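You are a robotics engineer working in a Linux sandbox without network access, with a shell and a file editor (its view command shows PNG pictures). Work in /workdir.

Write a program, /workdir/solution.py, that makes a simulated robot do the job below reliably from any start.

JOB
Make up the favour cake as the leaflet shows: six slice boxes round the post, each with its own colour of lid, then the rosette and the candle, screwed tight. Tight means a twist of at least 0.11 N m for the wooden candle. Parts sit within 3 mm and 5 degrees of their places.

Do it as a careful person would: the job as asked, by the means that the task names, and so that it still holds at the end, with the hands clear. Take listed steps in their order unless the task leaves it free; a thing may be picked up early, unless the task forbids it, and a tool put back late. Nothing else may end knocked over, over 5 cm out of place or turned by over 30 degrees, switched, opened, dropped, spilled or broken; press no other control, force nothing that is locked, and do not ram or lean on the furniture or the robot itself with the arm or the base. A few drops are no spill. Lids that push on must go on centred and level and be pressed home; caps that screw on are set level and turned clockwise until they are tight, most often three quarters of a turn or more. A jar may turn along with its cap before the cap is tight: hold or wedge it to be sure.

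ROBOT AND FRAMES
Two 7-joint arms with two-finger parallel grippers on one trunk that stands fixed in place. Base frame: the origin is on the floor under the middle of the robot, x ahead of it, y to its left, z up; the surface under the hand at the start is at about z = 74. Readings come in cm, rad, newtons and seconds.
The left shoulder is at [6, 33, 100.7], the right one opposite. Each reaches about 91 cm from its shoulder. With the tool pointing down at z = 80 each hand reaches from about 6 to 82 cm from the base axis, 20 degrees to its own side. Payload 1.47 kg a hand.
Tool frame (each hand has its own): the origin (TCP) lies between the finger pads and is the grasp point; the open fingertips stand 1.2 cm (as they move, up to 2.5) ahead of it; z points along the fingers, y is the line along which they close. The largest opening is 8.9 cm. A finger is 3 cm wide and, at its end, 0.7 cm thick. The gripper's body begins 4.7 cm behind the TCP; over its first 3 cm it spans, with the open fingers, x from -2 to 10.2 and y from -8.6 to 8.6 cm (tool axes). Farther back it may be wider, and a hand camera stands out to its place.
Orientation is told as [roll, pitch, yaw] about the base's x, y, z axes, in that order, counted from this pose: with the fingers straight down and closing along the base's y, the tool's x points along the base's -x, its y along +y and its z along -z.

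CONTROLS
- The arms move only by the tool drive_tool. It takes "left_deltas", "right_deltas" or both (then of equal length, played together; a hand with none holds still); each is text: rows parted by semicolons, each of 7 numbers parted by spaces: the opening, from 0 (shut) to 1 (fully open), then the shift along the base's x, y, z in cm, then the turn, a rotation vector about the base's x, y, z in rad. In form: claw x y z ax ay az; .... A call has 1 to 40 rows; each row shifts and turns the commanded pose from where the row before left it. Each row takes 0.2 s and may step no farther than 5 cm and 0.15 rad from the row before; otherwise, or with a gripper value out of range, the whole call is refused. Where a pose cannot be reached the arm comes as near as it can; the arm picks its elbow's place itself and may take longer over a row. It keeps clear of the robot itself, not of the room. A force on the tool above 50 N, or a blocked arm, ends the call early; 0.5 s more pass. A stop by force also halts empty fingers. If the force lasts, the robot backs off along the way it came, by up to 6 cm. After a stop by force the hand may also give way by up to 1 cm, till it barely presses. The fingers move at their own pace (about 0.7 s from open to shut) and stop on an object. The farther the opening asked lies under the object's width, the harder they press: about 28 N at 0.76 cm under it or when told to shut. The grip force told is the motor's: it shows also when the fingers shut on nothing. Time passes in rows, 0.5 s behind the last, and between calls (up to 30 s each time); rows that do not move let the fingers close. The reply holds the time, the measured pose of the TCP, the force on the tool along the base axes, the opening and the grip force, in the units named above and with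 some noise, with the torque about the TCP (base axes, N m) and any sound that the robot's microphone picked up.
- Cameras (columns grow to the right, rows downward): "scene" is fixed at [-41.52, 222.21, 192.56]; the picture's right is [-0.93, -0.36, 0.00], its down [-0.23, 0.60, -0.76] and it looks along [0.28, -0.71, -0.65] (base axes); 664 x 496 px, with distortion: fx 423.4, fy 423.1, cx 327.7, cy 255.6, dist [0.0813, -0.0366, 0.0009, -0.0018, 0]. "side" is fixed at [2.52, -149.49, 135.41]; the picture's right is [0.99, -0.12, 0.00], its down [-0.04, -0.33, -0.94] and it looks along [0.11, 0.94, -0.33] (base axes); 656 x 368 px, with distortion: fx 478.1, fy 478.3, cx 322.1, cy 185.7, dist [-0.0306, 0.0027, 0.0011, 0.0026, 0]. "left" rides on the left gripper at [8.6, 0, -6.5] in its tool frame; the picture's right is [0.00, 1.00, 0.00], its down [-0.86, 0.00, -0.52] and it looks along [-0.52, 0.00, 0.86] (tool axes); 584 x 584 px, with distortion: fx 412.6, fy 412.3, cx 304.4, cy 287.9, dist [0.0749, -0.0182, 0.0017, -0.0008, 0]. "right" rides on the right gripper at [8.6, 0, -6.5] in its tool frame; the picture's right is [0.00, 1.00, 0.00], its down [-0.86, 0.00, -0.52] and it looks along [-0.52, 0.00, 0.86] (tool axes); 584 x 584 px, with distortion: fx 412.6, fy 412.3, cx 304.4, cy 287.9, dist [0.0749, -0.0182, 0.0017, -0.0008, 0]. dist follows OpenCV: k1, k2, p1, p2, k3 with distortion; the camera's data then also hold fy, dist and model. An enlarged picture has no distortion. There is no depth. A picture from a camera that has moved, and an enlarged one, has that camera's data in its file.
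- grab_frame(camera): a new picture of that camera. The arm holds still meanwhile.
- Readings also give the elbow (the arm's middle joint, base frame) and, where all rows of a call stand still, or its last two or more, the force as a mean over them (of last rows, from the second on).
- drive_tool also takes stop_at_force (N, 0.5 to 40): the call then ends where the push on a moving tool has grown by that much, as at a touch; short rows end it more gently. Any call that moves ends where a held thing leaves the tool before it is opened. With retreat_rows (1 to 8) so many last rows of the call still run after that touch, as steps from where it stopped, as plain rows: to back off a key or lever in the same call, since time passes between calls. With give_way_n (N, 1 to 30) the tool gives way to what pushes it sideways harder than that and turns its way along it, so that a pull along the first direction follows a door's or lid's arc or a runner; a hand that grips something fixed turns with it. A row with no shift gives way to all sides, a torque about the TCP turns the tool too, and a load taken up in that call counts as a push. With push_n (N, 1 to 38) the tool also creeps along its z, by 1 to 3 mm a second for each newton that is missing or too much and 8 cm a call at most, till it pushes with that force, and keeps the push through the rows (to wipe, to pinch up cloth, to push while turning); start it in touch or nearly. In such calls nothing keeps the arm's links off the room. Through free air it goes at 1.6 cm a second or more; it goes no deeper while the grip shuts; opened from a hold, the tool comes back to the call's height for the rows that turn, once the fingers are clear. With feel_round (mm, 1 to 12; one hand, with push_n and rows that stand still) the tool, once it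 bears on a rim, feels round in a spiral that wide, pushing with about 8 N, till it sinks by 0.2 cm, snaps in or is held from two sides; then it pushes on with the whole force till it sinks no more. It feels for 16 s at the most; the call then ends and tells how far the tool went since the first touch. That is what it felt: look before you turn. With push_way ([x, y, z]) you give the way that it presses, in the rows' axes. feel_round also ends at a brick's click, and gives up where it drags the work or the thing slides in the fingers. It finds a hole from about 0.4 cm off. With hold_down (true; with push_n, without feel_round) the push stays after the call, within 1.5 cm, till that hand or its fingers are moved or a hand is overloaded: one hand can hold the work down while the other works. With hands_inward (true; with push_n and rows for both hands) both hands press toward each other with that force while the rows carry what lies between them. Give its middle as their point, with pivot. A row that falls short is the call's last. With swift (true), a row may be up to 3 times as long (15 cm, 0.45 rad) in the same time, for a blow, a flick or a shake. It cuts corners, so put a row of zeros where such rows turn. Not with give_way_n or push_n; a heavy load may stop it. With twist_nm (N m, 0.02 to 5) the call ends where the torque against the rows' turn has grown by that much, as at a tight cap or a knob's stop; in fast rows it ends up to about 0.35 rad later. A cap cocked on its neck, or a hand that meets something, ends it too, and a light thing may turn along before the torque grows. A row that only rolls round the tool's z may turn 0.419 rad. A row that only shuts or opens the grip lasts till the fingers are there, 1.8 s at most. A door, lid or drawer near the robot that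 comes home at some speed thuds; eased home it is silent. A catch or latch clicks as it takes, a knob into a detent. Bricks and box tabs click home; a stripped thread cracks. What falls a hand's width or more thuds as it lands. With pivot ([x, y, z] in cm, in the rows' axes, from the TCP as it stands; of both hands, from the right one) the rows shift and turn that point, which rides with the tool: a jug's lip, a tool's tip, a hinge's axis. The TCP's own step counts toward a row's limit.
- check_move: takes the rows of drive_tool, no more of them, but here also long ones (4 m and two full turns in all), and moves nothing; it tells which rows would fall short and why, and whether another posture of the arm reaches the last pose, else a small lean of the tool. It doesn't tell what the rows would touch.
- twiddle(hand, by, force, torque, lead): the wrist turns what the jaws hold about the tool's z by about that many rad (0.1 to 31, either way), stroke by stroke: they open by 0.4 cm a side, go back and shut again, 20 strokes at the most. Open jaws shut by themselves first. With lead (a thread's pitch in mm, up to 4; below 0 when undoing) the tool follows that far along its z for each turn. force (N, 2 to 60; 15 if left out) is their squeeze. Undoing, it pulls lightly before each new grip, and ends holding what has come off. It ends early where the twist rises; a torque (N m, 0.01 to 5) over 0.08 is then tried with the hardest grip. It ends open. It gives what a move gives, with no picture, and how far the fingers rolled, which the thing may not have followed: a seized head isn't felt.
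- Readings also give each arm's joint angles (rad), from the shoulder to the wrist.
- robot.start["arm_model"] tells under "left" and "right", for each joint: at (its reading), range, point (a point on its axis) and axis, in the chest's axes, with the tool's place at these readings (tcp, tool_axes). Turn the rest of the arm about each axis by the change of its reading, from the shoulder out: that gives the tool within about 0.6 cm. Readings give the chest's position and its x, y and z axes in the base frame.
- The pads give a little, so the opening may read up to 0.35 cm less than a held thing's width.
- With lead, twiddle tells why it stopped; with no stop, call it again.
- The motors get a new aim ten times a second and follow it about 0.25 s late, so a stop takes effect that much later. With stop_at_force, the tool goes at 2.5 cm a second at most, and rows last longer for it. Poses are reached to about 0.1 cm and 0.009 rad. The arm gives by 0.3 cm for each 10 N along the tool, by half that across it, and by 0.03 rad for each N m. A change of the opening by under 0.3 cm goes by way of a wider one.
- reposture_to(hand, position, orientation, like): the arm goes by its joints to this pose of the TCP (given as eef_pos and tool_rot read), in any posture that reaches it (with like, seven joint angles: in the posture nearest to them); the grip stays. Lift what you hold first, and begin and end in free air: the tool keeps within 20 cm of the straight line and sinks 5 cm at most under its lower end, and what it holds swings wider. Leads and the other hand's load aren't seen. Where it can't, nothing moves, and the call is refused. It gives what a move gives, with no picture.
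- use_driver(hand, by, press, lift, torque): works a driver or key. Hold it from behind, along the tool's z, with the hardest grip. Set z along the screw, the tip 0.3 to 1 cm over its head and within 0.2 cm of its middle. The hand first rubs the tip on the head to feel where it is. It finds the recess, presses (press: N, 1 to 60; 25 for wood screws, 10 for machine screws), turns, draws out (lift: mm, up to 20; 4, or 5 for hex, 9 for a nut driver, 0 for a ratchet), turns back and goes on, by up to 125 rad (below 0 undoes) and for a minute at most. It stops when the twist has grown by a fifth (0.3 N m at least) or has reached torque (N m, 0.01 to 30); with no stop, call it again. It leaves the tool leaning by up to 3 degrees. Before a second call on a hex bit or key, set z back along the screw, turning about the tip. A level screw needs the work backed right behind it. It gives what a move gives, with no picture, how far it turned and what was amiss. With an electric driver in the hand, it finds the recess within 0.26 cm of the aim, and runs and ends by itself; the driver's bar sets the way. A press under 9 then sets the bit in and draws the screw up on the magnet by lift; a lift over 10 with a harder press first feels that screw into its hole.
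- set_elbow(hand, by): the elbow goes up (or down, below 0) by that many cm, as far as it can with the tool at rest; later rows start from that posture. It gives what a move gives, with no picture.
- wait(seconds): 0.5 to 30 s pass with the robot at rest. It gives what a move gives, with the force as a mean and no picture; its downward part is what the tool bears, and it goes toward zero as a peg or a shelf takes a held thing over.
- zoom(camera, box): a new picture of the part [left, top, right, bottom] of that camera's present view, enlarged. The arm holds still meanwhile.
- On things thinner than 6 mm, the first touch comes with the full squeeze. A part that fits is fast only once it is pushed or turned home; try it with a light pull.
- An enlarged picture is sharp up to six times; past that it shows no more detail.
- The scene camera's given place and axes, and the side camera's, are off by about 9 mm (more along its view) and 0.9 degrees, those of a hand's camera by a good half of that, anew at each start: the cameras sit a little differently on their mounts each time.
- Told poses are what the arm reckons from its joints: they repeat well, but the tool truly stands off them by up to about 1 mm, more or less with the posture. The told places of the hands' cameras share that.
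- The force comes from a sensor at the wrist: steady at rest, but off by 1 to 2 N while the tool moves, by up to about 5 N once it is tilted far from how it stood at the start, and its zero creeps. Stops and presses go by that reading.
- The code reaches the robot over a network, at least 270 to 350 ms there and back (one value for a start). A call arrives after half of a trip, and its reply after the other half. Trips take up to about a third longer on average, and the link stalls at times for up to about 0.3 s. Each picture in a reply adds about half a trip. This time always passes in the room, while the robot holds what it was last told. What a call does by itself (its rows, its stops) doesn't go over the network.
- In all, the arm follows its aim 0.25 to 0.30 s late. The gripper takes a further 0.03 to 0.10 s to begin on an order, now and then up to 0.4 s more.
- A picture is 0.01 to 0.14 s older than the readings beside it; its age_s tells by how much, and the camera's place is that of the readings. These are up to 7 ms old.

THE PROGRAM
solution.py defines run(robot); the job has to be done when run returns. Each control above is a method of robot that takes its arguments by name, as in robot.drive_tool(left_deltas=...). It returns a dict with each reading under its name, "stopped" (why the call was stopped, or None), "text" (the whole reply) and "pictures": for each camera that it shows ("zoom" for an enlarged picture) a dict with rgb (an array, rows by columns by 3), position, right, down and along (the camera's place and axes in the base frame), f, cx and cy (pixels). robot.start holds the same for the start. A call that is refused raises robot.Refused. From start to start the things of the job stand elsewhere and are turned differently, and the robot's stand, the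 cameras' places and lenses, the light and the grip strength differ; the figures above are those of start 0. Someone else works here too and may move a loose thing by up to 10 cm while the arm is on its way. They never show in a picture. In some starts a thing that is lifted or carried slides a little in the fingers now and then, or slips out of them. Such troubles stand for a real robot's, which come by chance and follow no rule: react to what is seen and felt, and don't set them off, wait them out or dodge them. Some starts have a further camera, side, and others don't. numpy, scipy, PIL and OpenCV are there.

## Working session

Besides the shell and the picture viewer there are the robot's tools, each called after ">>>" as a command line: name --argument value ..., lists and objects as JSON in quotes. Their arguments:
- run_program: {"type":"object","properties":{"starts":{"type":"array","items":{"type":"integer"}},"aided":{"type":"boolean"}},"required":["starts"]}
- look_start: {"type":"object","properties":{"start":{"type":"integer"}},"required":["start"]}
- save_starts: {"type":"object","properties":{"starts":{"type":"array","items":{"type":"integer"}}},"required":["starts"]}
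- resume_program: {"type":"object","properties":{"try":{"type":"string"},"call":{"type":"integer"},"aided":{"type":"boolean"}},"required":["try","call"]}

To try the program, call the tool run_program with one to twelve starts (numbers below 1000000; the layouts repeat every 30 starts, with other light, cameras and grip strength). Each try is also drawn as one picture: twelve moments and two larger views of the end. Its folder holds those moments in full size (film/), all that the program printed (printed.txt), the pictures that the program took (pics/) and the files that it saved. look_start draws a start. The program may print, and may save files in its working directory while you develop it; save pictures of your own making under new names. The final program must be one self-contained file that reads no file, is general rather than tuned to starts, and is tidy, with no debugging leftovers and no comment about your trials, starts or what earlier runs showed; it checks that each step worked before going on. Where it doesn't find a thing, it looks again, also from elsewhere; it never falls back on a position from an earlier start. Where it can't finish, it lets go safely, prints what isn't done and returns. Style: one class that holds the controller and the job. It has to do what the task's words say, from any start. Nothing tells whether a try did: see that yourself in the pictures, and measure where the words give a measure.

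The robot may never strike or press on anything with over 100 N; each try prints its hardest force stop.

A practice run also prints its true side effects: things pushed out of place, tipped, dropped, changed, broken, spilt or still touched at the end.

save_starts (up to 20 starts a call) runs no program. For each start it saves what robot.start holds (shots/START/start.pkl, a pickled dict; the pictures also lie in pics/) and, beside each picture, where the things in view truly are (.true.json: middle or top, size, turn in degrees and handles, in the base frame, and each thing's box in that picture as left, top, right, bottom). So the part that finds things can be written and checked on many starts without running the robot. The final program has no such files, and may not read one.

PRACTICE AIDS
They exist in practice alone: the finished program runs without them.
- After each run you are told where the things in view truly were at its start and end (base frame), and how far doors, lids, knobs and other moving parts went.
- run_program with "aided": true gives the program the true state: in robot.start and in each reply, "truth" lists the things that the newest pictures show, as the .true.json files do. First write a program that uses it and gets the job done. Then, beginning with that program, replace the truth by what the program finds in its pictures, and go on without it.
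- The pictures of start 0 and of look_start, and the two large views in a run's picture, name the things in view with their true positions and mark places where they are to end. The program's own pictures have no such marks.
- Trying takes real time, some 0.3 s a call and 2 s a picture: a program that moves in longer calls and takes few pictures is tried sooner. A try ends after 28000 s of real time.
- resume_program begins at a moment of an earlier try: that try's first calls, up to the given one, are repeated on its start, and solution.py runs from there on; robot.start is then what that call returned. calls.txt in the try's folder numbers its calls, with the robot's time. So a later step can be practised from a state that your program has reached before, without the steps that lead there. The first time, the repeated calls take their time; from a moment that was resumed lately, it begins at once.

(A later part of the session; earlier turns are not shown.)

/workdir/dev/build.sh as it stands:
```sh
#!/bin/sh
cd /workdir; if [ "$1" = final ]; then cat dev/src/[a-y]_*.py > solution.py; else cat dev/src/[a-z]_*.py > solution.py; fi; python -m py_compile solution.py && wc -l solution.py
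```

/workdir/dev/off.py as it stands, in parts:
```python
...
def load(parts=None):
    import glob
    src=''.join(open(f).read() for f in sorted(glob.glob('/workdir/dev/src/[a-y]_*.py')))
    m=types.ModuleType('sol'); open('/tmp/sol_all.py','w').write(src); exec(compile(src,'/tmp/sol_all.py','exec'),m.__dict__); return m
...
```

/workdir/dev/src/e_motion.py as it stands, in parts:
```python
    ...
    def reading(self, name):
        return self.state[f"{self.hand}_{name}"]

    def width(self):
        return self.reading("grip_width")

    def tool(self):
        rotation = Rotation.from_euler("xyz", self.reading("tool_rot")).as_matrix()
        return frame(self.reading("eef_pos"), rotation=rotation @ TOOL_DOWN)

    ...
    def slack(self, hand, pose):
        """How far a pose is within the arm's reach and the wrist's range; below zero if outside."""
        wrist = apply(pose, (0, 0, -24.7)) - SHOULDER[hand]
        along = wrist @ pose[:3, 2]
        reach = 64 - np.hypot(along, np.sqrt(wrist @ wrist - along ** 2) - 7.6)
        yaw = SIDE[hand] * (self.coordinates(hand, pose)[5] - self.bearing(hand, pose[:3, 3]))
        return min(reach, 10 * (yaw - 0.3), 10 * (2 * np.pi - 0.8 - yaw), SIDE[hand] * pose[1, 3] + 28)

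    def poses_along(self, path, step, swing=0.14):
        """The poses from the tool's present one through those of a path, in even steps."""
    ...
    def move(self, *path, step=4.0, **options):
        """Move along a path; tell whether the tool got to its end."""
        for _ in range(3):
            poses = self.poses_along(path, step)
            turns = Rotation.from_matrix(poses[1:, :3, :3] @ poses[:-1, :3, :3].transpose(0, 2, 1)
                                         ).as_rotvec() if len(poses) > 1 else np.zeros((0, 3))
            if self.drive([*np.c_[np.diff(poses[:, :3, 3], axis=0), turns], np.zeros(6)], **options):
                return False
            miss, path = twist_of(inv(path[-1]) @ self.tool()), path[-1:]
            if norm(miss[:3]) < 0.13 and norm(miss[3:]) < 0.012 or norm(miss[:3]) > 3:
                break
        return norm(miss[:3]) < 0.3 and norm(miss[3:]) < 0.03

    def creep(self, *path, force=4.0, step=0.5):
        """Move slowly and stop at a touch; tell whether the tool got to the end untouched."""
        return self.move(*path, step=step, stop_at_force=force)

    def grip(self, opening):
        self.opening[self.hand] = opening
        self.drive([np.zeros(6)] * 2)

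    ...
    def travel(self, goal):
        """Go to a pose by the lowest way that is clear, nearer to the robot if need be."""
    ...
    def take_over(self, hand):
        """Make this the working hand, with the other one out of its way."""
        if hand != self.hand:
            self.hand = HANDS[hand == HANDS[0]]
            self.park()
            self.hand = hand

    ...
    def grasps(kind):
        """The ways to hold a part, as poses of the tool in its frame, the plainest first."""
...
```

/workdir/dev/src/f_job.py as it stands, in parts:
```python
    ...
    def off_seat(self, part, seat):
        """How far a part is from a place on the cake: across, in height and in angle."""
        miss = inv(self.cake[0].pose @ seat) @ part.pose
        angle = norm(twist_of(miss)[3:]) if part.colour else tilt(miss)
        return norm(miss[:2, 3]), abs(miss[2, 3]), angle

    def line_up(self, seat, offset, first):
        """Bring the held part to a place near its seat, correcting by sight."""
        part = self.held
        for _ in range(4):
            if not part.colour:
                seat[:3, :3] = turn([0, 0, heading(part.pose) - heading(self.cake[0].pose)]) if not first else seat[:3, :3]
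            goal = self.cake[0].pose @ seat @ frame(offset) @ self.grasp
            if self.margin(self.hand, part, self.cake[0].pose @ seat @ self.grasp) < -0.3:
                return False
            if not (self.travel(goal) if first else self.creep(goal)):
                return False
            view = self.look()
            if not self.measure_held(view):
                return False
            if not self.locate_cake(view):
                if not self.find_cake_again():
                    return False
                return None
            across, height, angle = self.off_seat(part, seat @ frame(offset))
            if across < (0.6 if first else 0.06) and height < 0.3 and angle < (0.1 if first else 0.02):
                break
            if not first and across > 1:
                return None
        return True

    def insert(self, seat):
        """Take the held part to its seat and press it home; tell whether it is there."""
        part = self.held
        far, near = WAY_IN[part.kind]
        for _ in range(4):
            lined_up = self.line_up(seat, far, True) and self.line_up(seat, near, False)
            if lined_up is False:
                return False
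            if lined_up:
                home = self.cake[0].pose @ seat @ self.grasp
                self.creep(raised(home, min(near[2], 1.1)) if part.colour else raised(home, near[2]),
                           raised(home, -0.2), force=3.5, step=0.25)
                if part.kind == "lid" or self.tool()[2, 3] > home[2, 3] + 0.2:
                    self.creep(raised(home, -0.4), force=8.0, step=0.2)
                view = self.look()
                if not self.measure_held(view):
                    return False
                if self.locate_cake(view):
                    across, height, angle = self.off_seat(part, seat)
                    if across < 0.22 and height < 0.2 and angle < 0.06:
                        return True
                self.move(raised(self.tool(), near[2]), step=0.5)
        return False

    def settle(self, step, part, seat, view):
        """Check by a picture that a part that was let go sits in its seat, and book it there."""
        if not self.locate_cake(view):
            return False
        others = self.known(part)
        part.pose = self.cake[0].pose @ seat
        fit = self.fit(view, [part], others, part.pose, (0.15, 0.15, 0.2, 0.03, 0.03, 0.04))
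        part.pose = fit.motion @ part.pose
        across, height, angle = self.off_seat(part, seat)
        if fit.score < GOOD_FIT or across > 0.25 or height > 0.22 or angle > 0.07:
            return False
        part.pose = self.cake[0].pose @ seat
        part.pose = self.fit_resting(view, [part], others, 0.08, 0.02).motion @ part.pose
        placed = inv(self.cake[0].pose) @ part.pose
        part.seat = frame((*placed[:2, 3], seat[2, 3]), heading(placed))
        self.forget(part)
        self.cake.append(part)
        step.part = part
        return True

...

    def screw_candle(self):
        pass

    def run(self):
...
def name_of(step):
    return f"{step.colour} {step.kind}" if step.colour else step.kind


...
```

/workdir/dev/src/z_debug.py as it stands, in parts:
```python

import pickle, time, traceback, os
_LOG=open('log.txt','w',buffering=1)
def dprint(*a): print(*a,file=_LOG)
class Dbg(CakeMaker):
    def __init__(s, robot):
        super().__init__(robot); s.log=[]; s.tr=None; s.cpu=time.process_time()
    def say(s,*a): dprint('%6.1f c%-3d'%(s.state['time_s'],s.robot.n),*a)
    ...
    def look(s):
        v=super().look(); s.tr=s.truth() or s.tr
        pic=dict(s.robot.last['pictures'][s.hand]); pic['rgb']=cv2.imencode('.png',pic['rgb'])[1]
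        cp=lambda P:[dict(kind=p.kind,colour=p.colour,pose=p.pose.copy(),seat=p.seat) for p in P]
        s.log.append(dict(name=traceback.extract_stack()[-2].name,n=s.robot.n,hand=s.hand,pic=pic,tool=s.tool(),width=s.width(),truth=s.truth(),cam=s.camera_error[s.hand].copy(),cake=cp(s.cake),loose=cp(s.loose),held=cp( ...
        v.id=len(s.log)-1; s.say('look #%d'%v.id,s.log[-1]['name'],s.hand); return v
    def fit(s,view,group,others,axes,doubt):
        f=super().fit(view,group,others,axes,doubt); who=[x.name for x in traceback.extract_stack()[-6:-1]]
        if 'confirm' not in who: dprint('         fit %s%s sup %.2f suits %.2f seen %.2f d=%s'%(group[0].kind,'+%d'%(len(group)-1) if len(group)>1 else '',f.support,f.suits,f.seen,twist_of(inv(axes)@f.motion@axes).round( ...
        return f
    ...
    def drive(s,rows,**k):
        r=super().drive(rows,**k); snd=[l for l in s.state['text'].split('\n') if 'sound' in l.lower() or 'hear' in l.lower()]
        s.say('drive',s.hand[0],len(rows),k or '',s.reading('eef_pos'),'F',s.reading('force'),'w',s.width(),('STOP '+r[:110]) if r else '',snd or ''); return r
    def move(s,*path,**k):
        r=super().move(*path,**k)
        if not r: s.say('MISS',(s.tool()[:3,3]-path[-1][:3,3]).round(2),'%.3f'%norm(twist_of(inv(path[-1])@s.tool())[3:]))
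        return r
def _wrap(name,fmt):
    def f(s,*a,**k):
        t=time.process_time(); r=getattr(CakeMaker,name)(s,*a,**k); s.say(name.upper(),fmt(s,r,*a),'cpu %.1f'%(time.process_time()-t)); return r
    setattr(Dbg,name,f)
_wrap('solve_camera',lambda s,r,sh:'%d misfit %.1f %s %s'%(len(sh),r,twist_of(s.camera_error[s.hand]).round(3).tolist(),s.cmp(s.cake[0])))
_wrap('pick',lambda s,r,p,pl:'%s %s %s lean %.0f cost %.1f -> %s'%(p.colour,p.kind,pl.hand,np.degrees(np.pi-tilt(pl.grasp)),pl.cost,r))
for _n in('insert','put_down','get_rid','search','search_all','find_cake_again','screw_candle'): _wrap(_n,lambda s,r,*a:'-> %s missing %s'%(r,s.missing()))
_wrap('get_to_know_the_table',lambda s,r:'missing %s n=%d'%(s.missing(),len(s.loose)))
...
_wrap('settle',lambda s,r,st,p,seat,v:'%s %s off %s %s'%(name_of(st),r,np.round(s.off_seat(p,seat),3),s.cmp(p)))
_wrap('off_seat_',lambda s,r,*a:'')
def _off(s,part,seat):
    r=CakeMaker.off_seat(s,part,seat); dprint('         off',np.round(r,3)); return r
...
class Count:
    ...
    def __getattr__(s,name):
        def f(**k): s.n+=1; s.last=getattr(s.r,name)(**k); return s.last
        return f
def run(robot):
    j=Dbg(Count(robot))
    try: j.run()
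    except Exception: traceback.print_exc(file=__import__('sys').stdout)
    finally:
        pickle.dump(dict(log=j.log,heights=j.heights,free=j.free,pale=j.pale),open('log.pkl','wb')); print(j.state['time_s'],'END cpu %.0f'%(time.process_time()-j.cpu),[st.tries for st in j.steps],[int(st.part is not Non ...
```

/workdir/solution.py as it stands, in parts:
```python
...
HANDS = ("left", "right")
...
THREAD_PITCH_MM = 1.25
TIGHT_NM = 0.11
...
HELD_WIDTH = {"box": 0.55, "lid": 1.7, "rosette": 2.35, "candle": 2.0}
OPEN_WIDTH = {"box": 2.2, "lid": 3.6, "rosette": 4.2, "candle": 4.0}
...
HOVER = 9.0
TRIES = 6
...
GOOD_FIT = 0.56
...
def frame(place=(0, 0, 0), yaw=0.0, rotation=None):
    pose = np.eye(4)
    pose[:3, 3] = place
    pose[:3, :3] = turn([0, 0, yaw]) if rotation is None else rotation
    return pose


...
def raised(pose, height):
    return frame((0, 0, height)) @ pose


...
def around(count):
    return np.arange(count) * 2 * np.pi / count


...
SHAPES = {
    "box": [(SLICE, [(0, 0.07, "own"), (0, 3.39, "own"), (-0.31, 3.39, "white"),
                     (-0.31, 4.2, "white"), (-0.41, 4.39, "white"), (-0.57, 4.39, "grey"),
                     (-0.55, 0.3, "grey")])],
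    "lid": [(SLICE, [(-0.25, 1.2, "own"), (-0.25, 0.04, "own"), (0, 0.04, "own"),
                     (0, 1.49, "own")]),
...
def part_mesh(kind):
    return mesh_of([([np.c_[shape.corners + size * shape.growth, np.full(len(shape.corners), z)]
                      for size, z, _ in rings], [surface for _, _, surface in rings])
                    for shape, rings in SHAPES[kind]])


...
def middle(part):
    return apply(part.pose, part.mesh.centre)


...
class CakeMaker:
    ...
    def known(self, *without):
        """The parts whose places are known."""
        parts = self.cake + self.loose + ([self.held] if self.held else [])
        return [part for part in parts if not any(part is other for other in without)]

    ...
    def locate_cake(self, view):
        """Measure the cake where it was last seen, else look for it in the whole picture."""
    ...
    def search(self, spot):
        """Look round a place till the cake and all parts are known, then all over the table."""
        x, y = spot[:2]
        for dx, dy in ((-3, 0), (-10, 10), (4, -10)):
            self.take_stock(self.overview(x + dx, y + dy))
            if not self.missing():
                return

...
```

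```bash
cd /workdir && tail -70 runs/007_start12/printed.txt | cut -c1-200 | head -50; grep -h -o "w [0-9.]* [0-9.]* q7" runs/007_start12/printed.txt | sort | uniq -c | sort -rn | head -5; grep -n -i "twi" runs/006_start0/printed.txt runs/005_start0/printed.txt| cut -c1-400 | tail; tail -30 runs/006_start0/printed.txt | cut -c1-300
```

```text
 205.8 left roll 0.17 yaw -1.475 [46.48, 0.27, 85.07] F [0.0, 0.0, 0.3] T [0.0, 0.0, 0.0] w 2.96 0.0 q7 2.372  []
 207.2 left move err [-0.02 -0.03  0.  ] 0.001 [46.48, 0.27, 85.07] F [0.1, 0.0, 0.4] T [0.01, 0.02, 0.0] w 2.96 0.1 q7 2.37  []
 208.7 left grip [46.53, 0.3, 85.09] F [-0.8, -1.0, 0.5] T [0.04, 0.01, 0.0] w 2.0 27.8 q7 2.367  []
 210.2 left roll -0.06 yaw -1.537 [46.5, 0.32, 85.09] F [0.8, 0.2, 0.4] T [0.03, 0.0, 0.03] w 2.0 28.0 q7 2.309  []
 211.7 left roll -0.06 yaw -1.593 [46.48, 0.31, 85.1] F [-0.2, 0.2, 0.4] T [0.0, -0.01, 0.03] w 2.0 27.4 q7 2.255  []
 213.2 left roll -0.06 yaw -1.658 [46.49, 0.3, 85.1] F [-0.2, -0.1, 0.2] T [0.01, -0.01, 0.05] w 2.0 27.1 q7 2.194  []
 214.7 left roll -0.06 yaw -1.714 [46.49, 0.3, 85.1] F [-0.1, -0.4, 0.2] T [0.0, -0.04, 0.05] w 2.0 28.0 q7 2.14  []
 216.2 left roll -0.06 yaw -1.775 [46.49, 0.32, 85.1] F [-0.4, 0.3, 0.3] T [0.02, -0.02, 0.03] w 2.0 27.8 q7 2.08  []
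      TRUE wooden candle [46.5, 0.3, 84.4] 99.0 0 [81.1, 87.7]
      TRUE cake board [46.5, 0.3, 78.0] -160.0 0 [74.0, 82.1]
 218.2 left roll -0.06 yaw -1.834 [46.61, 0.2, 85.09] F [-4.4, 3.4, 16.6] T [0.09, 0.26, 0.08] w 2.0 27.5 q7 2.023  []
 219.7 left roll -0.06 yaw -1.899 [46.61, 0.18, 85.08] F [-4.1, 1.8, 14.6] T [0.12, 0.25, 0.08] w 1.96 27.4 q7 1.96  []
 221.2 left roll -0.06 yaw -1.957 [46.61, 0.15, 85.08] F [-5.1, 3.2, 16.5] T [0.08, 0.18, 0.13] w 1.96 27.9 q7 1.908  []
 222.7 left roll -0.06 yaw -2.014 [46.63, 0.1, 85.08] F [-3.8, 2.4, 14.2] T [0.05, 0.15, 0.17] w 1.96 28.2 q7 1.852  []
      TRUE wooden candle [46.7, 0.2, 84.4] 93.0 0 [81.1, 87.7]
      TRUE cake board [46.7, 0.2, 78.0] -161.0 0 [74.0, 82.1]
 225.2 left roll -0.06 yaw -2.077 [46.63, 0.07, 85.07] F [-2.6, 0.5, 14.2] T [0.23, 0.27, 0.04] w 2.0 27.8 q7 1.792  []
 226.7 left roll -0.06 yaw -2.134 [46.62, 0.07, 85.07] F [-2.9, 0.8, 14.2] T [0.08, 0.19, 0.18] w 2.0 28.0 q7 1.737  []
 228.1 left roll -0.06 yaw -2.192 [46.63, 0.09, 85.07] F [-3.3, 2.0, 15.7] T [0.13, 0.09, 0.1] w 2.0 28.2 q7 1.686  []
 229.6 left roll -0.06 yaw -2.257 [46.65, 0.1, 85.06] F [-4.4, 2.3, 15.0] T [0.17, 0.16, 0.12] w 2.0 28.2 q7 1.62  []
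      TRUE wooden candle [46.7, 0.2, 84.4] 89.0 0 [81.1, 87.7]
      TRUE cake board [46.7, 0.2, 78.0] -161.0 0 [74.0, 82.1]
 231.6 left roll -0.06 yaw -2.314 [46.67, 0.1, 85.05] F [-4.3, 2.0, 14.9] T [0.15, 0.24, 0.1] w 2.0 28.1 q7 1.567  []
 233.2 left roll -0.06 yaw -2.375 [46.66, 0.09, 85.04] F [-3.1, 0.2, 13.9] T [0.1, 0.16, 0.16] w 1.96 28.0 q7 1.511  []
 234.7 left roll -0.06 yaw -2.435 [46.67, 0.11, 85.03] F [-3.7, 2.3, 14.6] T [0.13, 0.16, 0.14] w 2.0 28.1 q7 1.454  []
 236.2 left roll -0.06 yaw -2.494 [46.67, 0.12, 85.05] F [-1.7, 1.1, 13.5] T [0.09, 0.06, 0.15] w 2.0 27.5 q7 1.396  []
      TRUE wooden candle [46.8, 0.1, 84.4] 88.0 0 [81.1, 87.7]
      TRUE cake board [46.8, 0.1, 78.0] -161.0 0 [74.0, 82.1]
 238.4 left roll -0.06 yaw -2.555 [46.7, 0.14, 85.04] F [-4.1, 2.9, 16.4] T [0.11, 0.13, 0.13] w 2.0 27.9 q7 1.339  []
 239.9 left roll -0.06 yaw -2.616 [46.73, 0.15, 85.03] F [-3.5, 3.1, 15.9] T [0.13, 0.04, 0.11] w 2.0 28.0 q7 1.283  []
 241.4 left roll -0.06 yaw -2.676 [46.75, 0.15, 85.04] F [-0.8, 1.9, 14.8] T [0.17, 0.09, 0.17] w 2.0 27.8 q7 1.227  []
 243.0 left roll -0.06 yaw -2.735 [46.78, 0.16, 85.04] F [-0.7, 1.9, 14.8] T [0.18, 0.04, 0.13] w 1.96 28.0 q7 1.164  []
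      TRUE wooden candle [46.8, 0.1, 84.4] 87.0 0 [81.1, 87.7]
      TRUE cake board [46.8, 0.1, 78.0] -161.0 0 [74.0, 82.1]
 244.9 left roll -0.06 yaw -2.793 [46.81, 0.18, 85.03] F [-2.2, 1.4, 14.8] T [0.14, 0.03, 0.15] w 2.0 27.8 q7 1.108  []
 246.4 left roll -0.06 yaw -2.853 [46.81, 0.18, 85.03] F [-0.6, 1.6, 14.4] T [0.1, 0.12, 0.16] w 2.0 28.0 q7 1.049  []
 247.9 left roll -0.06 yaw -2.916 [46.83, 0.17, 85.02] F [-1.5, 3.0, 16.5] T [0.11, 0.03, 0.15] w 2.0 27.8 q7 0.995  []
 249.4 left roll -0.06 yaw -2.976 [46.86, 0.17, 85.01] F [-0.8, 1.2, 14.1] T [0.13, 0.09, 0.11] w 2.0 27.6 q7 0.935  []
      TRUE wooden candle [46.8, 0.1, 84.4] 86.0 0 [81.1, 87.7]
      TRUE cake board [46.8, 0.1, 78.0] -161.0 0 [74.0, 82.1]
 251.3 left roll -0.06 yaw -3.035 [46.85, 0.16, 85.01] F [-2.7, 2.2, 16.3] T [0.13, 0.07, 0.12] w 1.96 28.0 q7 0.874  []
 252.8 left roll -0.06 yaw -3.094 [46.85, 0.15, 85.0] F [-0.6, 2.1, 14.2] T [0.15, 0.08, 0.17] w 1.96 28.6 q7 0.819  []
 254.4 left roll -0.06 yaw 3.129 [46.86, 0.14, 85.0] F [-1.0, 2.0, 14.5] T [0.12, -0.04, 0.21] w 2.0 28.5 q7 0.768  []
 255.8 left roll -0.06 yaw 3.068 [46.91, 0.08, 85.0] F [-0.9, 1.5, 14.2] T [0.11, 0.01, 0.16] w 2.0 27.9 q7 0.707  []
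      TRUE wooden candle [46.8, 0.1, 84.4] 84.0 0 [81.1, 87.7]
      TRUE cake board [46.8, 0.1, 78.0] -161.0 0 [74.0, 82.1]
time_s: 255.8
left_eef_pos: [46.91, 0.08, 85.0]
left_tool_rot: [0.004, 0.011, 3.068]
left_force: [-0.9, 1.5, 14.2]
     18 w 2.96 0.1 q7
     14 w 2.96 0.0 q7
      9 w 2.0 27.8 q7
      8 w 2.0 28.0 q7
      7 w 2.0 27.9 q7
runs/006_start0/printed.txt:369:stopped: the twist at the wrist rose to the torque asked for
      TRUE wooden candle [46.2, -12.5, 84.4] 18.0 0 [81.1, 87.7]
      TRUE cake board [46.2, -12.5, 78.0] -42.0 0 [74.0, 82.1]
time_s: 635.0
left_eef_pos: [29.89, 45.95, 101.95]
left_tool_rot: [-0.005, 0.544, 3.14]
left_force: [1.4, -0.2, -0.7]
left_mean force: [1.41, -0.14, -0.57]
left_wrist_torque: [0.07, 0.15, 0.03]
left_grip_width: 4.24
left_finger_force: 0.0
left_joint angles: [-0.611, -1.189, -0.117, 2.873, 0.255, 1.033, -0.763]
left_elbow: [-14.99, 18.98, 116.5]
right_eef_pos: [46.09, -12.51, 85.59]
right_tool_rot: [-0.005, -0.032, 1.452]
right_force: [-0.8, 0.7, -0.1]
right_mean force: [-0.69, 0.8, -0.1]
right_wrist_torque: [-0.1, -0.12, -0.02]
right_grip_width: 3.04
right_finger_force: 0.1
right_joint angles: [2.412, -0.227, -1.932, 2.29, -0.274, 0.766, 2.356]
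right_elbow: [15.5, -34.89, 128.81]
chest position: [-0.0, -0.02, 100.71]
chest axes: [[1.0, 0.0, 0.0], [0.0, 1.0, 0.0], [0.0, 0.0, 1.0]]
fingers rolled: 1.222
strokes: 3
stopped: the twist at the wrist rose to the torque asked for
      TRUE wooden candle [46.1, -12.6, 84.4] -99.0 0 [81.1, 87.7]
      TRUE cake board [46.1, -12.6, 78.0] -46.0 0 [74.0, 82.1]
 637.1 right grip [46.09, -12.51, 85.59] F [-0.7, 0.9, -0.2] T [-0.13, -0.1, -0.02] w 4.16 0.1 q7 2.356  []
 639.2 right move err [-0.04  0.05 -0.01] 0.000 [46.05, -12.46, 93.58] F [-0.7, 1.0, -0.3] T [-0.14, -0.1, -0.02] w 4.16 0.1 q7 1.983  []
```

```bash
cd /workdir && python - <<'EOF'
import re
p='dev/src/f_job.py'; s=open(p).read()
s=s.replace('''        return norm(miss[:2, 3]), abs(miss[2, 3]), angle
''','''        return norm(miss[:2, 3]), miss[2, 3], angle
''')
s=s.replace("if across < (0.6 if first else 0.06) and height < 0.3 and","if across < (0.6 if first else 0.07) and abs(height) < 0.3 and")
s=s.replace("if across < 0.22 and height < 0.2 and angle < 0.06:","if across < 0.22 and -0.4 < height < 0.2 and angle < 0.06:")
s=s.replace("if fit.score < GOOD_FIT or across > 0.25 or height > 0.22 or angle > 0.07:","if fit.score < GOOD_FIT or across > 0.25 or not -0.4 < height < 0.22 or angle > 0.07:")
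s=s.replace('''    def screw_candle(self):
        pass
''','''    def take_candle(self, candle):
        """Close the fingers on the candle where it stands on the cake; tell whether they hold it."""
        above = next(grasp.pose for grasp in self.grasps("candle"))
        ways = [(hand, candle.pose @ frame(yaw=yaw) @ above) for hand in HANDS for yaw in around(12)]
        hand, pose = max(ways, key=lambda way: (way[0] == self.hand) + min(
            5, *(self.slack(way[0], way[1] @ frame((0, 0, -back), yaw))
                 for back, yaw in ((HOVER, 0), (0, -1.2), (0, 1.2)))))
        self.take_over(hand)
        self.opening[hand], grasp = OPEN_WIDTH["candle"], inv(candle.pose) @ pose
        if not (self.travel(raised(pose, HOVER)) and self.locate_cake(self.look())):
            self.search(middle(candle))
            return False
        if norm(candle.pose @ grasp - pose) > 1:
            return False
        pose = candle.pose @ grasp
        if self.move(raised(pose, 6.5), step=2.0) and self.creep(pose):
            self.grip(0)
            return abs(self.width() - HELD_WIDTH["candle"]) < 0.3
        return False

    def twist_home(self):
        """Turn the candle till it resists, then tighten it with the cake pressed to the table."""
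        for _ in range(8):
            self.state = self.robot.twiddle(hand=self.hand, by=12, force=15, torque=0.07,
                                            lead=THREAD_PITCH_MM)
            if self.state["stopped"]:
                self.grip(0)
                if self.width() < HELD_WIDTH["candle"] - 0.3:
                    return False
                self.drive([np.zeros(6)] * 4, push_n=10)
                stop = self.drive([[0, 0, 0, 0, 0, -0.03]] * 36, push_n=10, twist_nm=TIGHT_NM + 0.025)
                if stop and "torque" in stop:
                    return True
                self.state = self.robot.twiddle(hand=self.hand, by=0.6, force=60, torque=TIGHT_NM + 0.04,
                                                lead=THREAD_PITCH_MM)
                if "rose to the torque" in (self.state["stopped"] or ""):
                    return True
        return False

    def screw_candle(self):
        candle = self.steps[-1].part
        for _ in range(TRIES):
            self.tight = self.take_candle(candle) and self.twist_home()
            self.grip(OPEN_WIDTH["candle"])
            self.move(raised(self.tool(), max(0, candle.pose[2, 3] + 13 - self.tool()[2, 3])), step=2.0)
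            if self.tight:
                candle.seat = raised(candle.seat, -0.7)
                candle.pose = self.cake[0].pose @ candle.seat
                view = self.look()
                self.locate_cake(view)
                for step in self.steps[6:]:
                    self.fit(view, [step.part], self.known(step.part), step.part.pose, (0.15, 0.15, 0.3, 0.03, 0.03, 0.04))
                return
''')
open(p,'w').write(s)
p='dev/src/e_motion.py'; s=open(p).read()
s=s.replace('''        for _ in range(3):
            poses = self.poses_along(path, step)''','''        for _ in range(1 if options else 3):
            poses = self.poses_along(path, step)''')
open(p,'w').write(s)
p='dev/src/z_debug.py'; s=open(p).read()
s=s.replace('''def _wrap(name,fmt):''','''    def snap(s,name):
        d={k:v for k,v in vars(s).items() if k not in('robot','state','log','tr','cpu','snaps')}
        d=copy.deepcopy(d,{id(part_mesh(k)):k for k in SHAPES})
        s.snaps.append((s.robot.n,name,zlib.compress(pickle.dumps(d)))); s.say('SNAP',len(s.snaps)-1,name)
    def attempt(s,step): s.snap(name_of(step)); return super().attempt(step)
    def screw_candle(s): s.snap('screw'); return super().screw_candle()
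    def get_to_know_the_table(s):
        if not RESUME: return super().get_to_know_the_table()
        n,d=RESUME; d=pickle.loads(zlib.decompress(base64.b64decode(d))); vars(s).update(d); s.robot.n=n
        for p in s.known(): p.mesh=part_mesh(p.kind)
        for st in s.steps: st.tries=max(0,st.tries-1)
        s.state=s.robot.wait(seconds=0.5)
RESUME=None
def _wrap(name,fmt):''')
s=s.replace("import pickle, time, traceback, os","import pickle, time, traceback, os, copy, zlib, base64")
s=s.replace("s.log=[]; s.tr=None;","s.log=[]; s.snaps=[]; s.tr=None;")
s=s.replace('''def _wrap(name,fmt):
    def f(s,*a,**k):
        t=time.process_time(); r=getattr(CakeMaker,name)(s,*a,**k);''','''def _wrap(name,fmt):
    inner=getattr(Dbg,name)
    def f(s,*a,**k):
        t=time.process_time(); r=inner(s,*a,**k);''')
s=s.replace("_wrap('off_seat_',lambda s,r,*a:'')\n","")
s=s.replace("'find_cake_again','screw_candle')","'find_cake_again','screw_candle','take_candle','twist_home')")
s=s.replace("def f(**k): s.n+=1; s.last=getattr(s.r,name)(**k); return s.last","""def f(**k):
            s.n+=1; s.last=getattr(s.r,name)(**k)
            if name=='twiddle': dprint('%6.1f c%-3d'%(s.last['time_s'],s.n),'TWIDDLE',k,s.last[k['hand']+'_eef_pos'],s.last[k['hand']+'_tool_rot'],repr(s.last['stopped']),s.last['text'].split('\\n')[-4:])
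            return s.last""")
s=s.replace("'F',s.reading('force'),'w'","'F',s.reading('force'),'Tz',s.reading('wrist_torque')[2],'yaw',s.reading('tool_rot')[2],'ff',s.reading('finger_force'),'w'")
s=s.replace("pickle.dump(dict(log=j.log,","pickle.dump(dict(log=j.log,snaps=j.snaps,")
open(p,'w').write(s)
EOF
cat > dev/resume.sh <<'EOF'
#!/bin/sh
# usage: resume.sh RUNDIR SNAPINDEX
cd /workdir; sh dev/build.sh; python - "$1" "$2" <<'PY'
import sys,pickle,base64
n,name,d=pickle.load(open('runs/%s/log.pkl'%sys.argv[1],'rb'))['snaps'][int(sys.argv[2])]
open('solution.py','a').write('\nRESUME=(%d,%r)\n'%(n,base64.b64encode(d).decode())); print('resume at call',n,name)
PY
EOF
sh dev/build.sh; sed -n '/def snap/,/^RESUME/p' dev/src/z_debug.py
```

```text
1389 solution.py
    def snap(s,name):
        d={k:v for k,v in vars(s).items() if k not in('robot','state','log','tr','cpu','snaps')}
        d=copy.deepcopy(d,{id(part_mesh(k)):k for k in SHAPES})
        s.snaps.append((s.robot.n,name,zlib.compress(pickle.dumps(d)))); s.say('SNAP',len(s.snaps)-1,name)
    def attempt(s,step): s.snap(name_of(step)); return super().attempt(step)
    def screw_candle(s): s.snap('screw'); return super().screw_candle()
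    def get_to_know_the_table(s):
        if not RESUME: return super().get_to_know_the_table()
        n,d=RESUME; d=pickle.loads(zlib.decompress(base64.b64decode(d))); vars(s).update(d); s.robot.n=n
        for p in s.known(): p.mesh=part_mesh(p.kind)
        for st in s.steps: st.tries=max(0,st.tries-1)
        s.state=s.robot.wait(seconds=0.5)
RESUME=None
```

>>> run_program --starts '[1,2,4,5,6,7]' --aided true

```text
start 1: the program ran to its end; ended at 799 s after 335 calls; force stops 0; side effects: none; picture: runs/010_start1/film.png
truly, at the start (base frame, cm): cake board middle [47.2, 3.2, 78.0], turned 1.0 degrees; pink slice box middle [66.2, -14.1, 76.2], turned -178.0 degrees; pink slice lid middle [60.6, 25.7, 75.6], turned -7.0 degrees; cream slice box middle [39.4, -32.8, 76.2], turned -33.0 degrees; cream slice lid middle [39.9, 37.9, 75.6], turned 70.0 degrees; brown slice box middle [66.0, 50.0, 76.2], turned 157.0 degrees; brown slice lid middle [45.5, 52.1, 75.6], turned 137.0 degrees; pink slice box middle [79.8, -25.2, 76.2], turned 150.0 degrees; pink slice lid middle [57.9, -34.0, 75.6], turned -14.0 degrees; cream slice box middle [28.6, -8.1, 76.2], turned -43.0 degrees; cream slice lid middle [54.5, -18.5, 75.6], turned 144.0 degrees; brown slice box middle [71.3, 38.4, 76.2], turned 87.0 degrees; brown slice lid middle [39.5, 24.7, 75.6], turned 37.0 degrees; gold rosette middle [66.8, 13.4, 74.7], turned 20.0 degrees; wooden candle middle [65.9, 0.3, 77.3], turned 180.0 degrees
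truly, at the end (base frame, cm): cake board middle [47.0, 3.2, 78.0], turned 1.0 degrees; pink slice box middle [49.4, -0.8, 77.0], turned -58.0 degrees; pink slice lid middle [49.5, -0.8, 79.8], turned -58.0 degrees; cream slice lid middle [51.8, 3.3, 79.8], turned 2.0 degrees; brown slice box middle [44.7, -0.9, 77.0], turned -119.0 degrees; brown slice lid middle [44.7, -0.9, 79.8], turned -119.0 degrees; pink slice box middle [44.6, 7.4, 77.0], turned 121.0 degrees; pink slice lid middle [44.6, 7.4, 79.8], turned 121.0 degrees; cream slice box middle [51.7, 3.3, 77.0], turned 2.0 degrees; cream slice lid middle [42.3, 3.2, 79.8], turned -178.0 degrees; brown slice box middle [49.3, 7.4, 77.0], turned 61.0 degrees; brown slice lid middle [49.3, 7.3, 79.8], turned 61.0 degrees; gold rosette middle [47.0, 3.2, 80.4], turned 19.0 degrees; wooden candle middle [47.0, 3.2, 84.4], turned 154.0 degrees; number ten box middle [50.5, -73.5, 76.5], turned -82.0 degrees
798.6 END cpu 64 [1, 1, 2, 1, 1, 1, 1, 1, 1, 1, 1, 1, 1, 4] [1, 1, 1, 1, 1, 1, 1, 1, 1, 1, 1, 1, 1, 1] True

start 2: the program ran to its end; ended at 826 s after 336 calls; force stops 0; side effects: none; picture: runs/010_start2/film.png
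truly, at the start (base frame, cm): cake board middle [63.0, -6.5, 78.0], turned -90.0 degrees; pink slice box middle [71.9, -26.8, 76.2], turned -166.0 degrees; pink slice lid middle [63.5, 11.8, 75.6], turned 4.0 degrees; cream slice box middle [76.2, -44.4, 76.2], turned -84.0 degrees; cream slice lid middle [47.0, 23.6, 75.6], turned -166.0 degrees; brown slice box middle [81.8, 25.5, 76.2], turned 27.0 degrees; brown slice lid middle [61.8, 34.7, 75.6], turned -167.0 degrees; pink slice box middle [50.5, -22.4, 76.2], turned -71.0 degrees; pink slice lid middle [43.3, -35.2, 75.6], turned -24.0 degrees; cream slice box middle [84.2, -34.5, 76.2], turned -105.0 degrees; cream slice lid middle [59.0, -34.3, 75.6], turned 179.0 degrees; brown slice box middle [44.6, 38.0, 76.2], turned 55.0 degrees; brown slice lid middle [38.5, -1.3, 75.6], turned -151.0 degrees; gold rosette middle [76.0, 8.5, 74.7], turned -6.0 degrees; wooden candle middle [64.8, -49.4, 77.3], turned -2.0 degrees
truly, at the end (base frame, cm): cake board middle [63.1, -6.3, 78.0], turned -91.0 degrees; pink slice box middle [63.2, -1.6, 77.0], turned 89.0 degrees; pink slice lid middle [63.2, -1.6, 79.8], turned 89.0 degrees; cream slice box middle [67.2, -8.7, 77.0], turned -31.0 degrees; cream slice lid middle [58.9, -3.8, 79.8], turned 149.0 degrees; brown slice box middle [58.9, -8.7, 77.0], turned -151.0 degrees; brown slice lid middle [59.0, -8.7, 79.8], turned -150.0 degrees; pink slice box middle [63.0, -11.0, 77.0], turned -91.0 degrees; pink slice lid middle [63.1, -11.0, 79.8], turned -91.0 degrees; cream slice box middle [59.0, -3.8, 77.0], turned 149.0 degrees; cream slice lid middle [67.2, -8.7, 79.8], turned -31.0 degrees; brown slice box middle [67.2, -4.0, 77.0], turned 29.0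 degrees; brown slice lid middle [67.3, -4.0, 79.8], turned 29.0 degrees; gold rosette middle [63.1, -6.3, 80.4], turned 1.0 degrees; wooden candle middle [63.1, -6.3, 84.4], turned -12.0 degrees
826.3 END cpu 56 [1, 1, 1, 1, 2, 2, 1, 1, 1, 1, 1, 1, 1, 1] [1, 1, 1, 1, 1, 1, 1, 1, 1, 1, 1, 1, 1, 1] True

start 4: the program ran to its end; ended at 443 s after 230 calls; force stops 0; side effects: none; picture: runs/010_start4/film.png
truly, at the start (base frame, cm): cake board middle [67.6, 7.7, 78.0], turned -87.0 degrees; pink slice box middle [75.6, -28.3, 76.2], turned -174.0 degrees; pink slice lid middle [70.8, 26.6, 75.6], turned -12.0 degrees; cream slice box middle [62.6, -39.8, 76.2], turned -22.0 degrees; cream slice lid middle [50.1, 36.0, 75.6], turned 109.0 degrees; brown slice box middle [82.1, 39.8, 76.2], turned -45.0 degrees; brown slice lid middle [65.3, 40.5, 75.6], turned 90.0 degrees; pink slice box middle [44.1, -26.1, 76.2], turned -15.0 degrees; pink slice lid middle [86.1, -34.0, 75.6], turned 12.0 degrees; cream slice box middle [67.4, -11.2, 76.2], turned 56.0 degrees; cream slice lid middle [48.3, -11.3, 75.6], turned -6.0 degrees; brown slice box middle [61.4, 52.8, 76.2], turned 57.0 degrees; brown slice lid middle [49.4, 21.0, 75.6], turned 67.0 degrees; gold rosette middle [83.3, 8.2, 74.7], turned 89.0 degrees; wooden candle middle [81.1, -16.2, 77.3], turned -12.0 degrees; number ten box middle [60.5, -73.5, 76.5], turned -82.0 degrees
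truly, at the end (base frame, cm): cake board middle [67.5, 7.8, 78.0], turned -87.0 degrees; pink slice box middle [75.6, -28.3, 76.2], turned -174.0 degrees; pink slice lid middle [70.8, 26.6, 75.6], turned -12.0 degrees; cream slice box middle [62.6, -39.8, 76.2], turned -22.0 degrees; cream slice lid middle [50.1, 36.0, 75.6], turned 109.0 degrees; brown slice box middle [82.1, 39.8, 76.2], turned -45.0 degrees; brown slice lid middle [65.3, 40.5, 75.6], turned 90.0 degrees; pink slice box middle [65.1, -11.9, 76.2], turned -87.0 degrees; pink slice lid middle [86.1, -34.0, 75.6], turned 12.0 degrees; cream slice box middle [71.8, 5.6, 77.0], turned -27.0 degrees; cream slice lid middle [48.3, -11.3, 75.6], turned -6.0 degrees; brown slice box middle [71.5, 10.3, 77.0], turned 33.0 degrees; brown slice lid middle [49.4, 21.0, 75.6], turned 67.0 degrees; gold rosette middle [83.3, 8.2, 74.7], turned 89.0 degrees; wooden candle middle [81.1, -16.2, 77.3], turned -12.0 degrees
Stopped: the pink box would not go on.
Not done: the pink box.
Not done: the pink box.
Not done: the cream box.
Not done: the brown box.
Not done: the cream lid.
Not done: the brown lid.
Not done: the pink lid.
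Not done: the pink lid.
Not done: the cream lid.
Not done: the brown lid.
Not done: the rosette.
Not done: the candle.
441.9 END cpu 44 [2, 1, 7, 0, 0, 0, 0, 0, 0, 0, 0, 0, 0, 0] [1, 1, 0, 0, 0, 0, 0, 0, 0, 0, 0, 0, 0, 0] False

start 5: the program ran to its end; ended at 803 s after 415 calls; force stops 0; side effects: none; picture: runs/010_start5/film.png
truly, at the start (base frame, cm): cake board middle [61.4, -9.9, 78.0], turned -94.0 degrees; pink slice box middle [67.2, -29.2, 76.2], turned -154.0 degrees; pink slice lid middle [67.4, 23.9, 75.6], turned -2.0 degrees; cream slice box middle [48.3, -57.6, 76.2], turned 5.0 degrees; cream slice lid middle [59.0, 7.4, 75.6], turned -132.0 degrees; brown slice box middle [78.6, 24.4, 76.2], turned -114.0 degrees; brown slice lid middle [75.6, 39.0, 75.6], turned -76.0 degrees; pink slice box middle [36.6, -19.6, 76.2], turned -47.0 degrees; pink slice lid middle [64.1, -46.5, 75.6], turned -162.0 degrees; cream slice box middle [78.3, -46.1, 76.2], turned 28.0 degrees; cream slice lid middle [40.7, -37.0, 75.6], turned -128.0 degrees; brown slice box middle [50.0, 35.7, 76.2], turned 5.0 degrees; brown slice lid middle [43.9, -5.8, 75.6], turned 20.0 degrees; gold rosette middle [45.2, 9.1, 74.7], turned -66.0 degrees; wooden candle middle [68.3, -57.2, 77.3], turned -6.0 degrees
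truly, at the end (base frame, cm): cake board middle [61.5, -9.9, 78.0], turned -94.0 degrees; pink slice box middle [61.2, -14.7, 77.0], turned -94.0 degrees; pink slice lid middle [62.0, 12.1, 75.6], turned -94.0 degrees; cream slice box middle [65.5, -12.7, 77.0], turned -34.0 degrees; cream slice lid middle [65.5, -12.7, 79.8], turned -34.0 degrees; brown slice box middle [57.3, -12.0, 77.0], turned -154.0 degrees; brown slice lid middle [75.6, 39.0, 75.6], turned -76.0 degrees; pink slice box middle [61.9, -5.2, 77.0], turned 86.0 degrees; pink slice lid middle [61.3, -14.7, 79.8], turned -94.0 degrees; cream slice box middle [57.6, -7.3, 77.0], turned 146.0 degrees; cream slice lid middle [40.7, -37.0, 75.6], turned -128.0 degrees; brown slice box middle [65.9, -7.9, 77.0], turned 26.0 degrees; brown slice lid middle [65.9, -7.8, 79.8], turned 26.0 degrees; gold rosette middle [45.2, 9.1, 74.7], turned -66.0 degrees; wooden candle middle [68.3, -57.2, 77.3], turned -6.0 degrees; leaflet middle [85.7, -11.6, 87.3], turned -87.0 degrees
Stopped: the pink lid would not go on.
Not done: the pink lid.
Not done: the pink lid.
Not done: the cream lid.
Not done: the brown lid.
Not done: the rosette.
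Not done: the candle.
802.7 END cpu 71 [1, 1, 1, 1, 1, 2, 1, 2, 7, 0, 0, 0, 0, 0] [1, 1, 1, 1, 1, 1, 1, 1, 0, 0, 0, 0, 0, 0] False

start 6: the program ran to its end; ended at 105 s after 50 calls; force stops 0; side effects: none; picture: runs/010_start6/film.png
truly, at the start (base frame, cm): cake board middle [59.9, -11.0, 78.0], turned -86.0 degrees; pink slice box middle [65.7, -40.3, 76.2], turned -168.0 degrees; pink slice lid middle [63.4, 5.9, 75.6], turned 55.0 degrees; cream slice box middle [30.2, -46.6, 76.2], turned 35.0 degrees; cream slice lid middle [41.6, 13.5, 75.6], turned -87.0 degrees; brown slice box middle [51.9, 31.6, 76.2], turned -110.0 degrees; brown slice lid middle [64.7, 34.0, 75.6], turned 130.0 degrees; pink slice box middle [39.2, -25.2, 76.2], turned 170.0 degrees; pink slice lid middle [63.1, -54.8, 75.6], turned -160.0 degrees; cream slice box middle [58.4, -28.3, 76.2], turned -1.0 degrees; cream slice lid middle [51.4, -44.2, 75.6], turned -166.0 degrees; brown slice box middle [82.5, 17.0, 76.2], turned 90.0 degrees; brown slice lid middle [40.7, -1.5, 75.6], turned 0.0 degrees; gold rosette middle [68.3, 21.0, 74.7], turned 72.0 degrees; wooden candle middle [70.6, -31.6, 77.3], turned 48.0 degrees
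truly, at the end (base frame, cm): cake board middle [66.6, -12.3, 78.0], turned -86.0 degrees; pink slice box middle [65.7, -40.3, 76.2], turned -168.0 degrees; pink slice lid middle [63.4, 5.9, 75.6], turned 55.0 degrees; cream slice box middle [30.2, -46.6, 76.2], turned 35.0 degrees; cream slice lid middle [41.6, 13.5, 75.6], turned -87.0 degrees; brown slice box middle [51.9, 31.6, 76.2], turned -110.0 degrees; brown slice lid middle [64.7, 34.0, 75.6], turned 130.0 degrees; pink slice box middle [39.2, -25.2, 76.2], turned 170.0 degrees; pink slice lid middle [63.1, -54.8, 75.6], turned -160.0 degrees; cream slice box middle [58.4, -28.3, 76.2], turned -1.0 degrees; cream slice lid middle [51.4, -44.2, 75.6], turned -166.0 degrees; brown slice box middle [82.5, 17.0, 76.2], turned 90.0 degrees; brown slice lid middle [40.7, -1.5, 75.6], turned 0.0 degrees; gold rosette middle [68.3, 21.0, 74.7], turned 72.0 degrees; wooden candle middle [70.6, -31.6, 77.3], turned 48.0 degrees; leaflet middle [87.9, -11.5, 87.3], turned -90.0 degrees
Stopped: the right camera's pictures of the board do not agree.
Not done: the cream box.
Not done: the brown box.
Not done: the pink box.
Not done: the pink box.
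Not done: the cream box.
Not done: the brown box.
Not done: the cream lid.
Not done: the brown lid.
Not done: the pink lid.
Not done: the pink lid.
Not done: the cream lid.
Not done: the brown lid.
Not done: the rosette.
Not done: the candle.
103.6 END cpu 10 [0, 0, 0, 0, 0, 0, 0, 0, 0, 0, 0, 0, 0, 0] [0, 0, 0, 0, 0, 0, 0, 0, 0, 0, 0, 0, 0, 0] False

start 7: the program ran to its end; ended at 327 s after 158 calls; force stops 0; side effects: none; picture: runs/010_start7/film.png
truly, at the start (base frame, cm): cake board middle [66.5, -6.6, 78.0], turned 180.0 degrees; pink slice box middle [81.0, -28.2, 76.2], turned 12.0 degrees; pink slice lid middle [46.5, -0.1, 75.6], turned -96.0 degrees; cream slice box middle [54.3, -47.7, 76.2], turned 46.0 degrees; cream slice lid middle [39.4, 20.0, 75.6], turned 70.0 degrees; brown slice box middle [69.1, 11.5, 76.2], turned 159.0 degrees; brown slice lid middle [83.0, 32.7, 75.6], turned -23.0 degrees; pink slice box middle [47.5, -14.9, 76.2], turned -33.0 degrees; pink slice lid middle [54.3, -35.2, 75.6], turned -2.0 degrees; cream slice box middle [69.9, -23.9, 76.2], turned -7.0 degrees; cream slice lid middle [67.5, -37.9, 75.6], turned 149.0 degrees; brown slice box middle [54.8, 45.5, 76.2], turned 148.0 degrees; brown slice lid middle [53.3, 12.3, 75.6], turned 149.0 degrees; gold rosette middle [71.2, 29.6, 74.7], turned -69.0 degrees; wooden candle middle [74.6, -52.0, 77.3], turned -105.0 degrees
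truly, at the end (base frame, cm): cake board middle [66.5, -6.6, 78.0], turned 180.0 degrees; pink slice box middle [81.0, -28.2, 76.2], turned 12.0 degrees; pink slice lid middle [46.5, -0.1, 75.6], turned -96.0 degrees; cream slice box middle [54.3, -47.7, 76.2], turned 46.0 degrees; cream slice lid middle [39.4, 20.0, 75.6], turned 70.0 degrees; brown slice box middle [69.1, 11.5, 76.2], turned 159.0 degrees; brown slice lid middle [83.0, 32.7, 75.6], turned -23.0 degrees; pink slice box middle [47.5, -14.9, 76.2], turned -33.0 degrees; pink slice lid middle [54.3, -35.2, 75.6], turned -2.0 degrees; cream slice box middle [61.9, -24.1, 76.2], turned 0.0 degrees; cream slice lid middle [67.5, -37.9, 75.6], turned 149.0 degrees; brown slice box middle [54.8, 45.5, 76.2], turned 148.0 degrees; brown slice lid middle [53.3, 12.3, 75.6], turned 149.0 degrees; gold rosette middle [71.2, 29.6, 74.7], turned -69.0 degrees; wooden candle middle [74.6, -52.0, 77.3], turned -105.0 degrees
Stopped: the cream box would not go on.
Not done: the cream box.
Not done: the brown box.
Not done: the pink box.
Not done: the pink box.
Not done: the cream box.
Not done: the brown box.
Not done: the cream lid.
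Not done: the brown lid.
Not done: the pink lid.
Not done: the pink lid.
Not done: the cream lid.
Not done: the brown lid.
Not done: the rosette.
Not done: the candle.
326.7 END cpu 37 [7, 0, 0, 0, 0, 0, 0, 0, 0, 0, 0, 0, 0, 0] [0, 0, 0, 0, 0, 0, 0, 0, 0, 0, 0, 0, 0, 0] False
```

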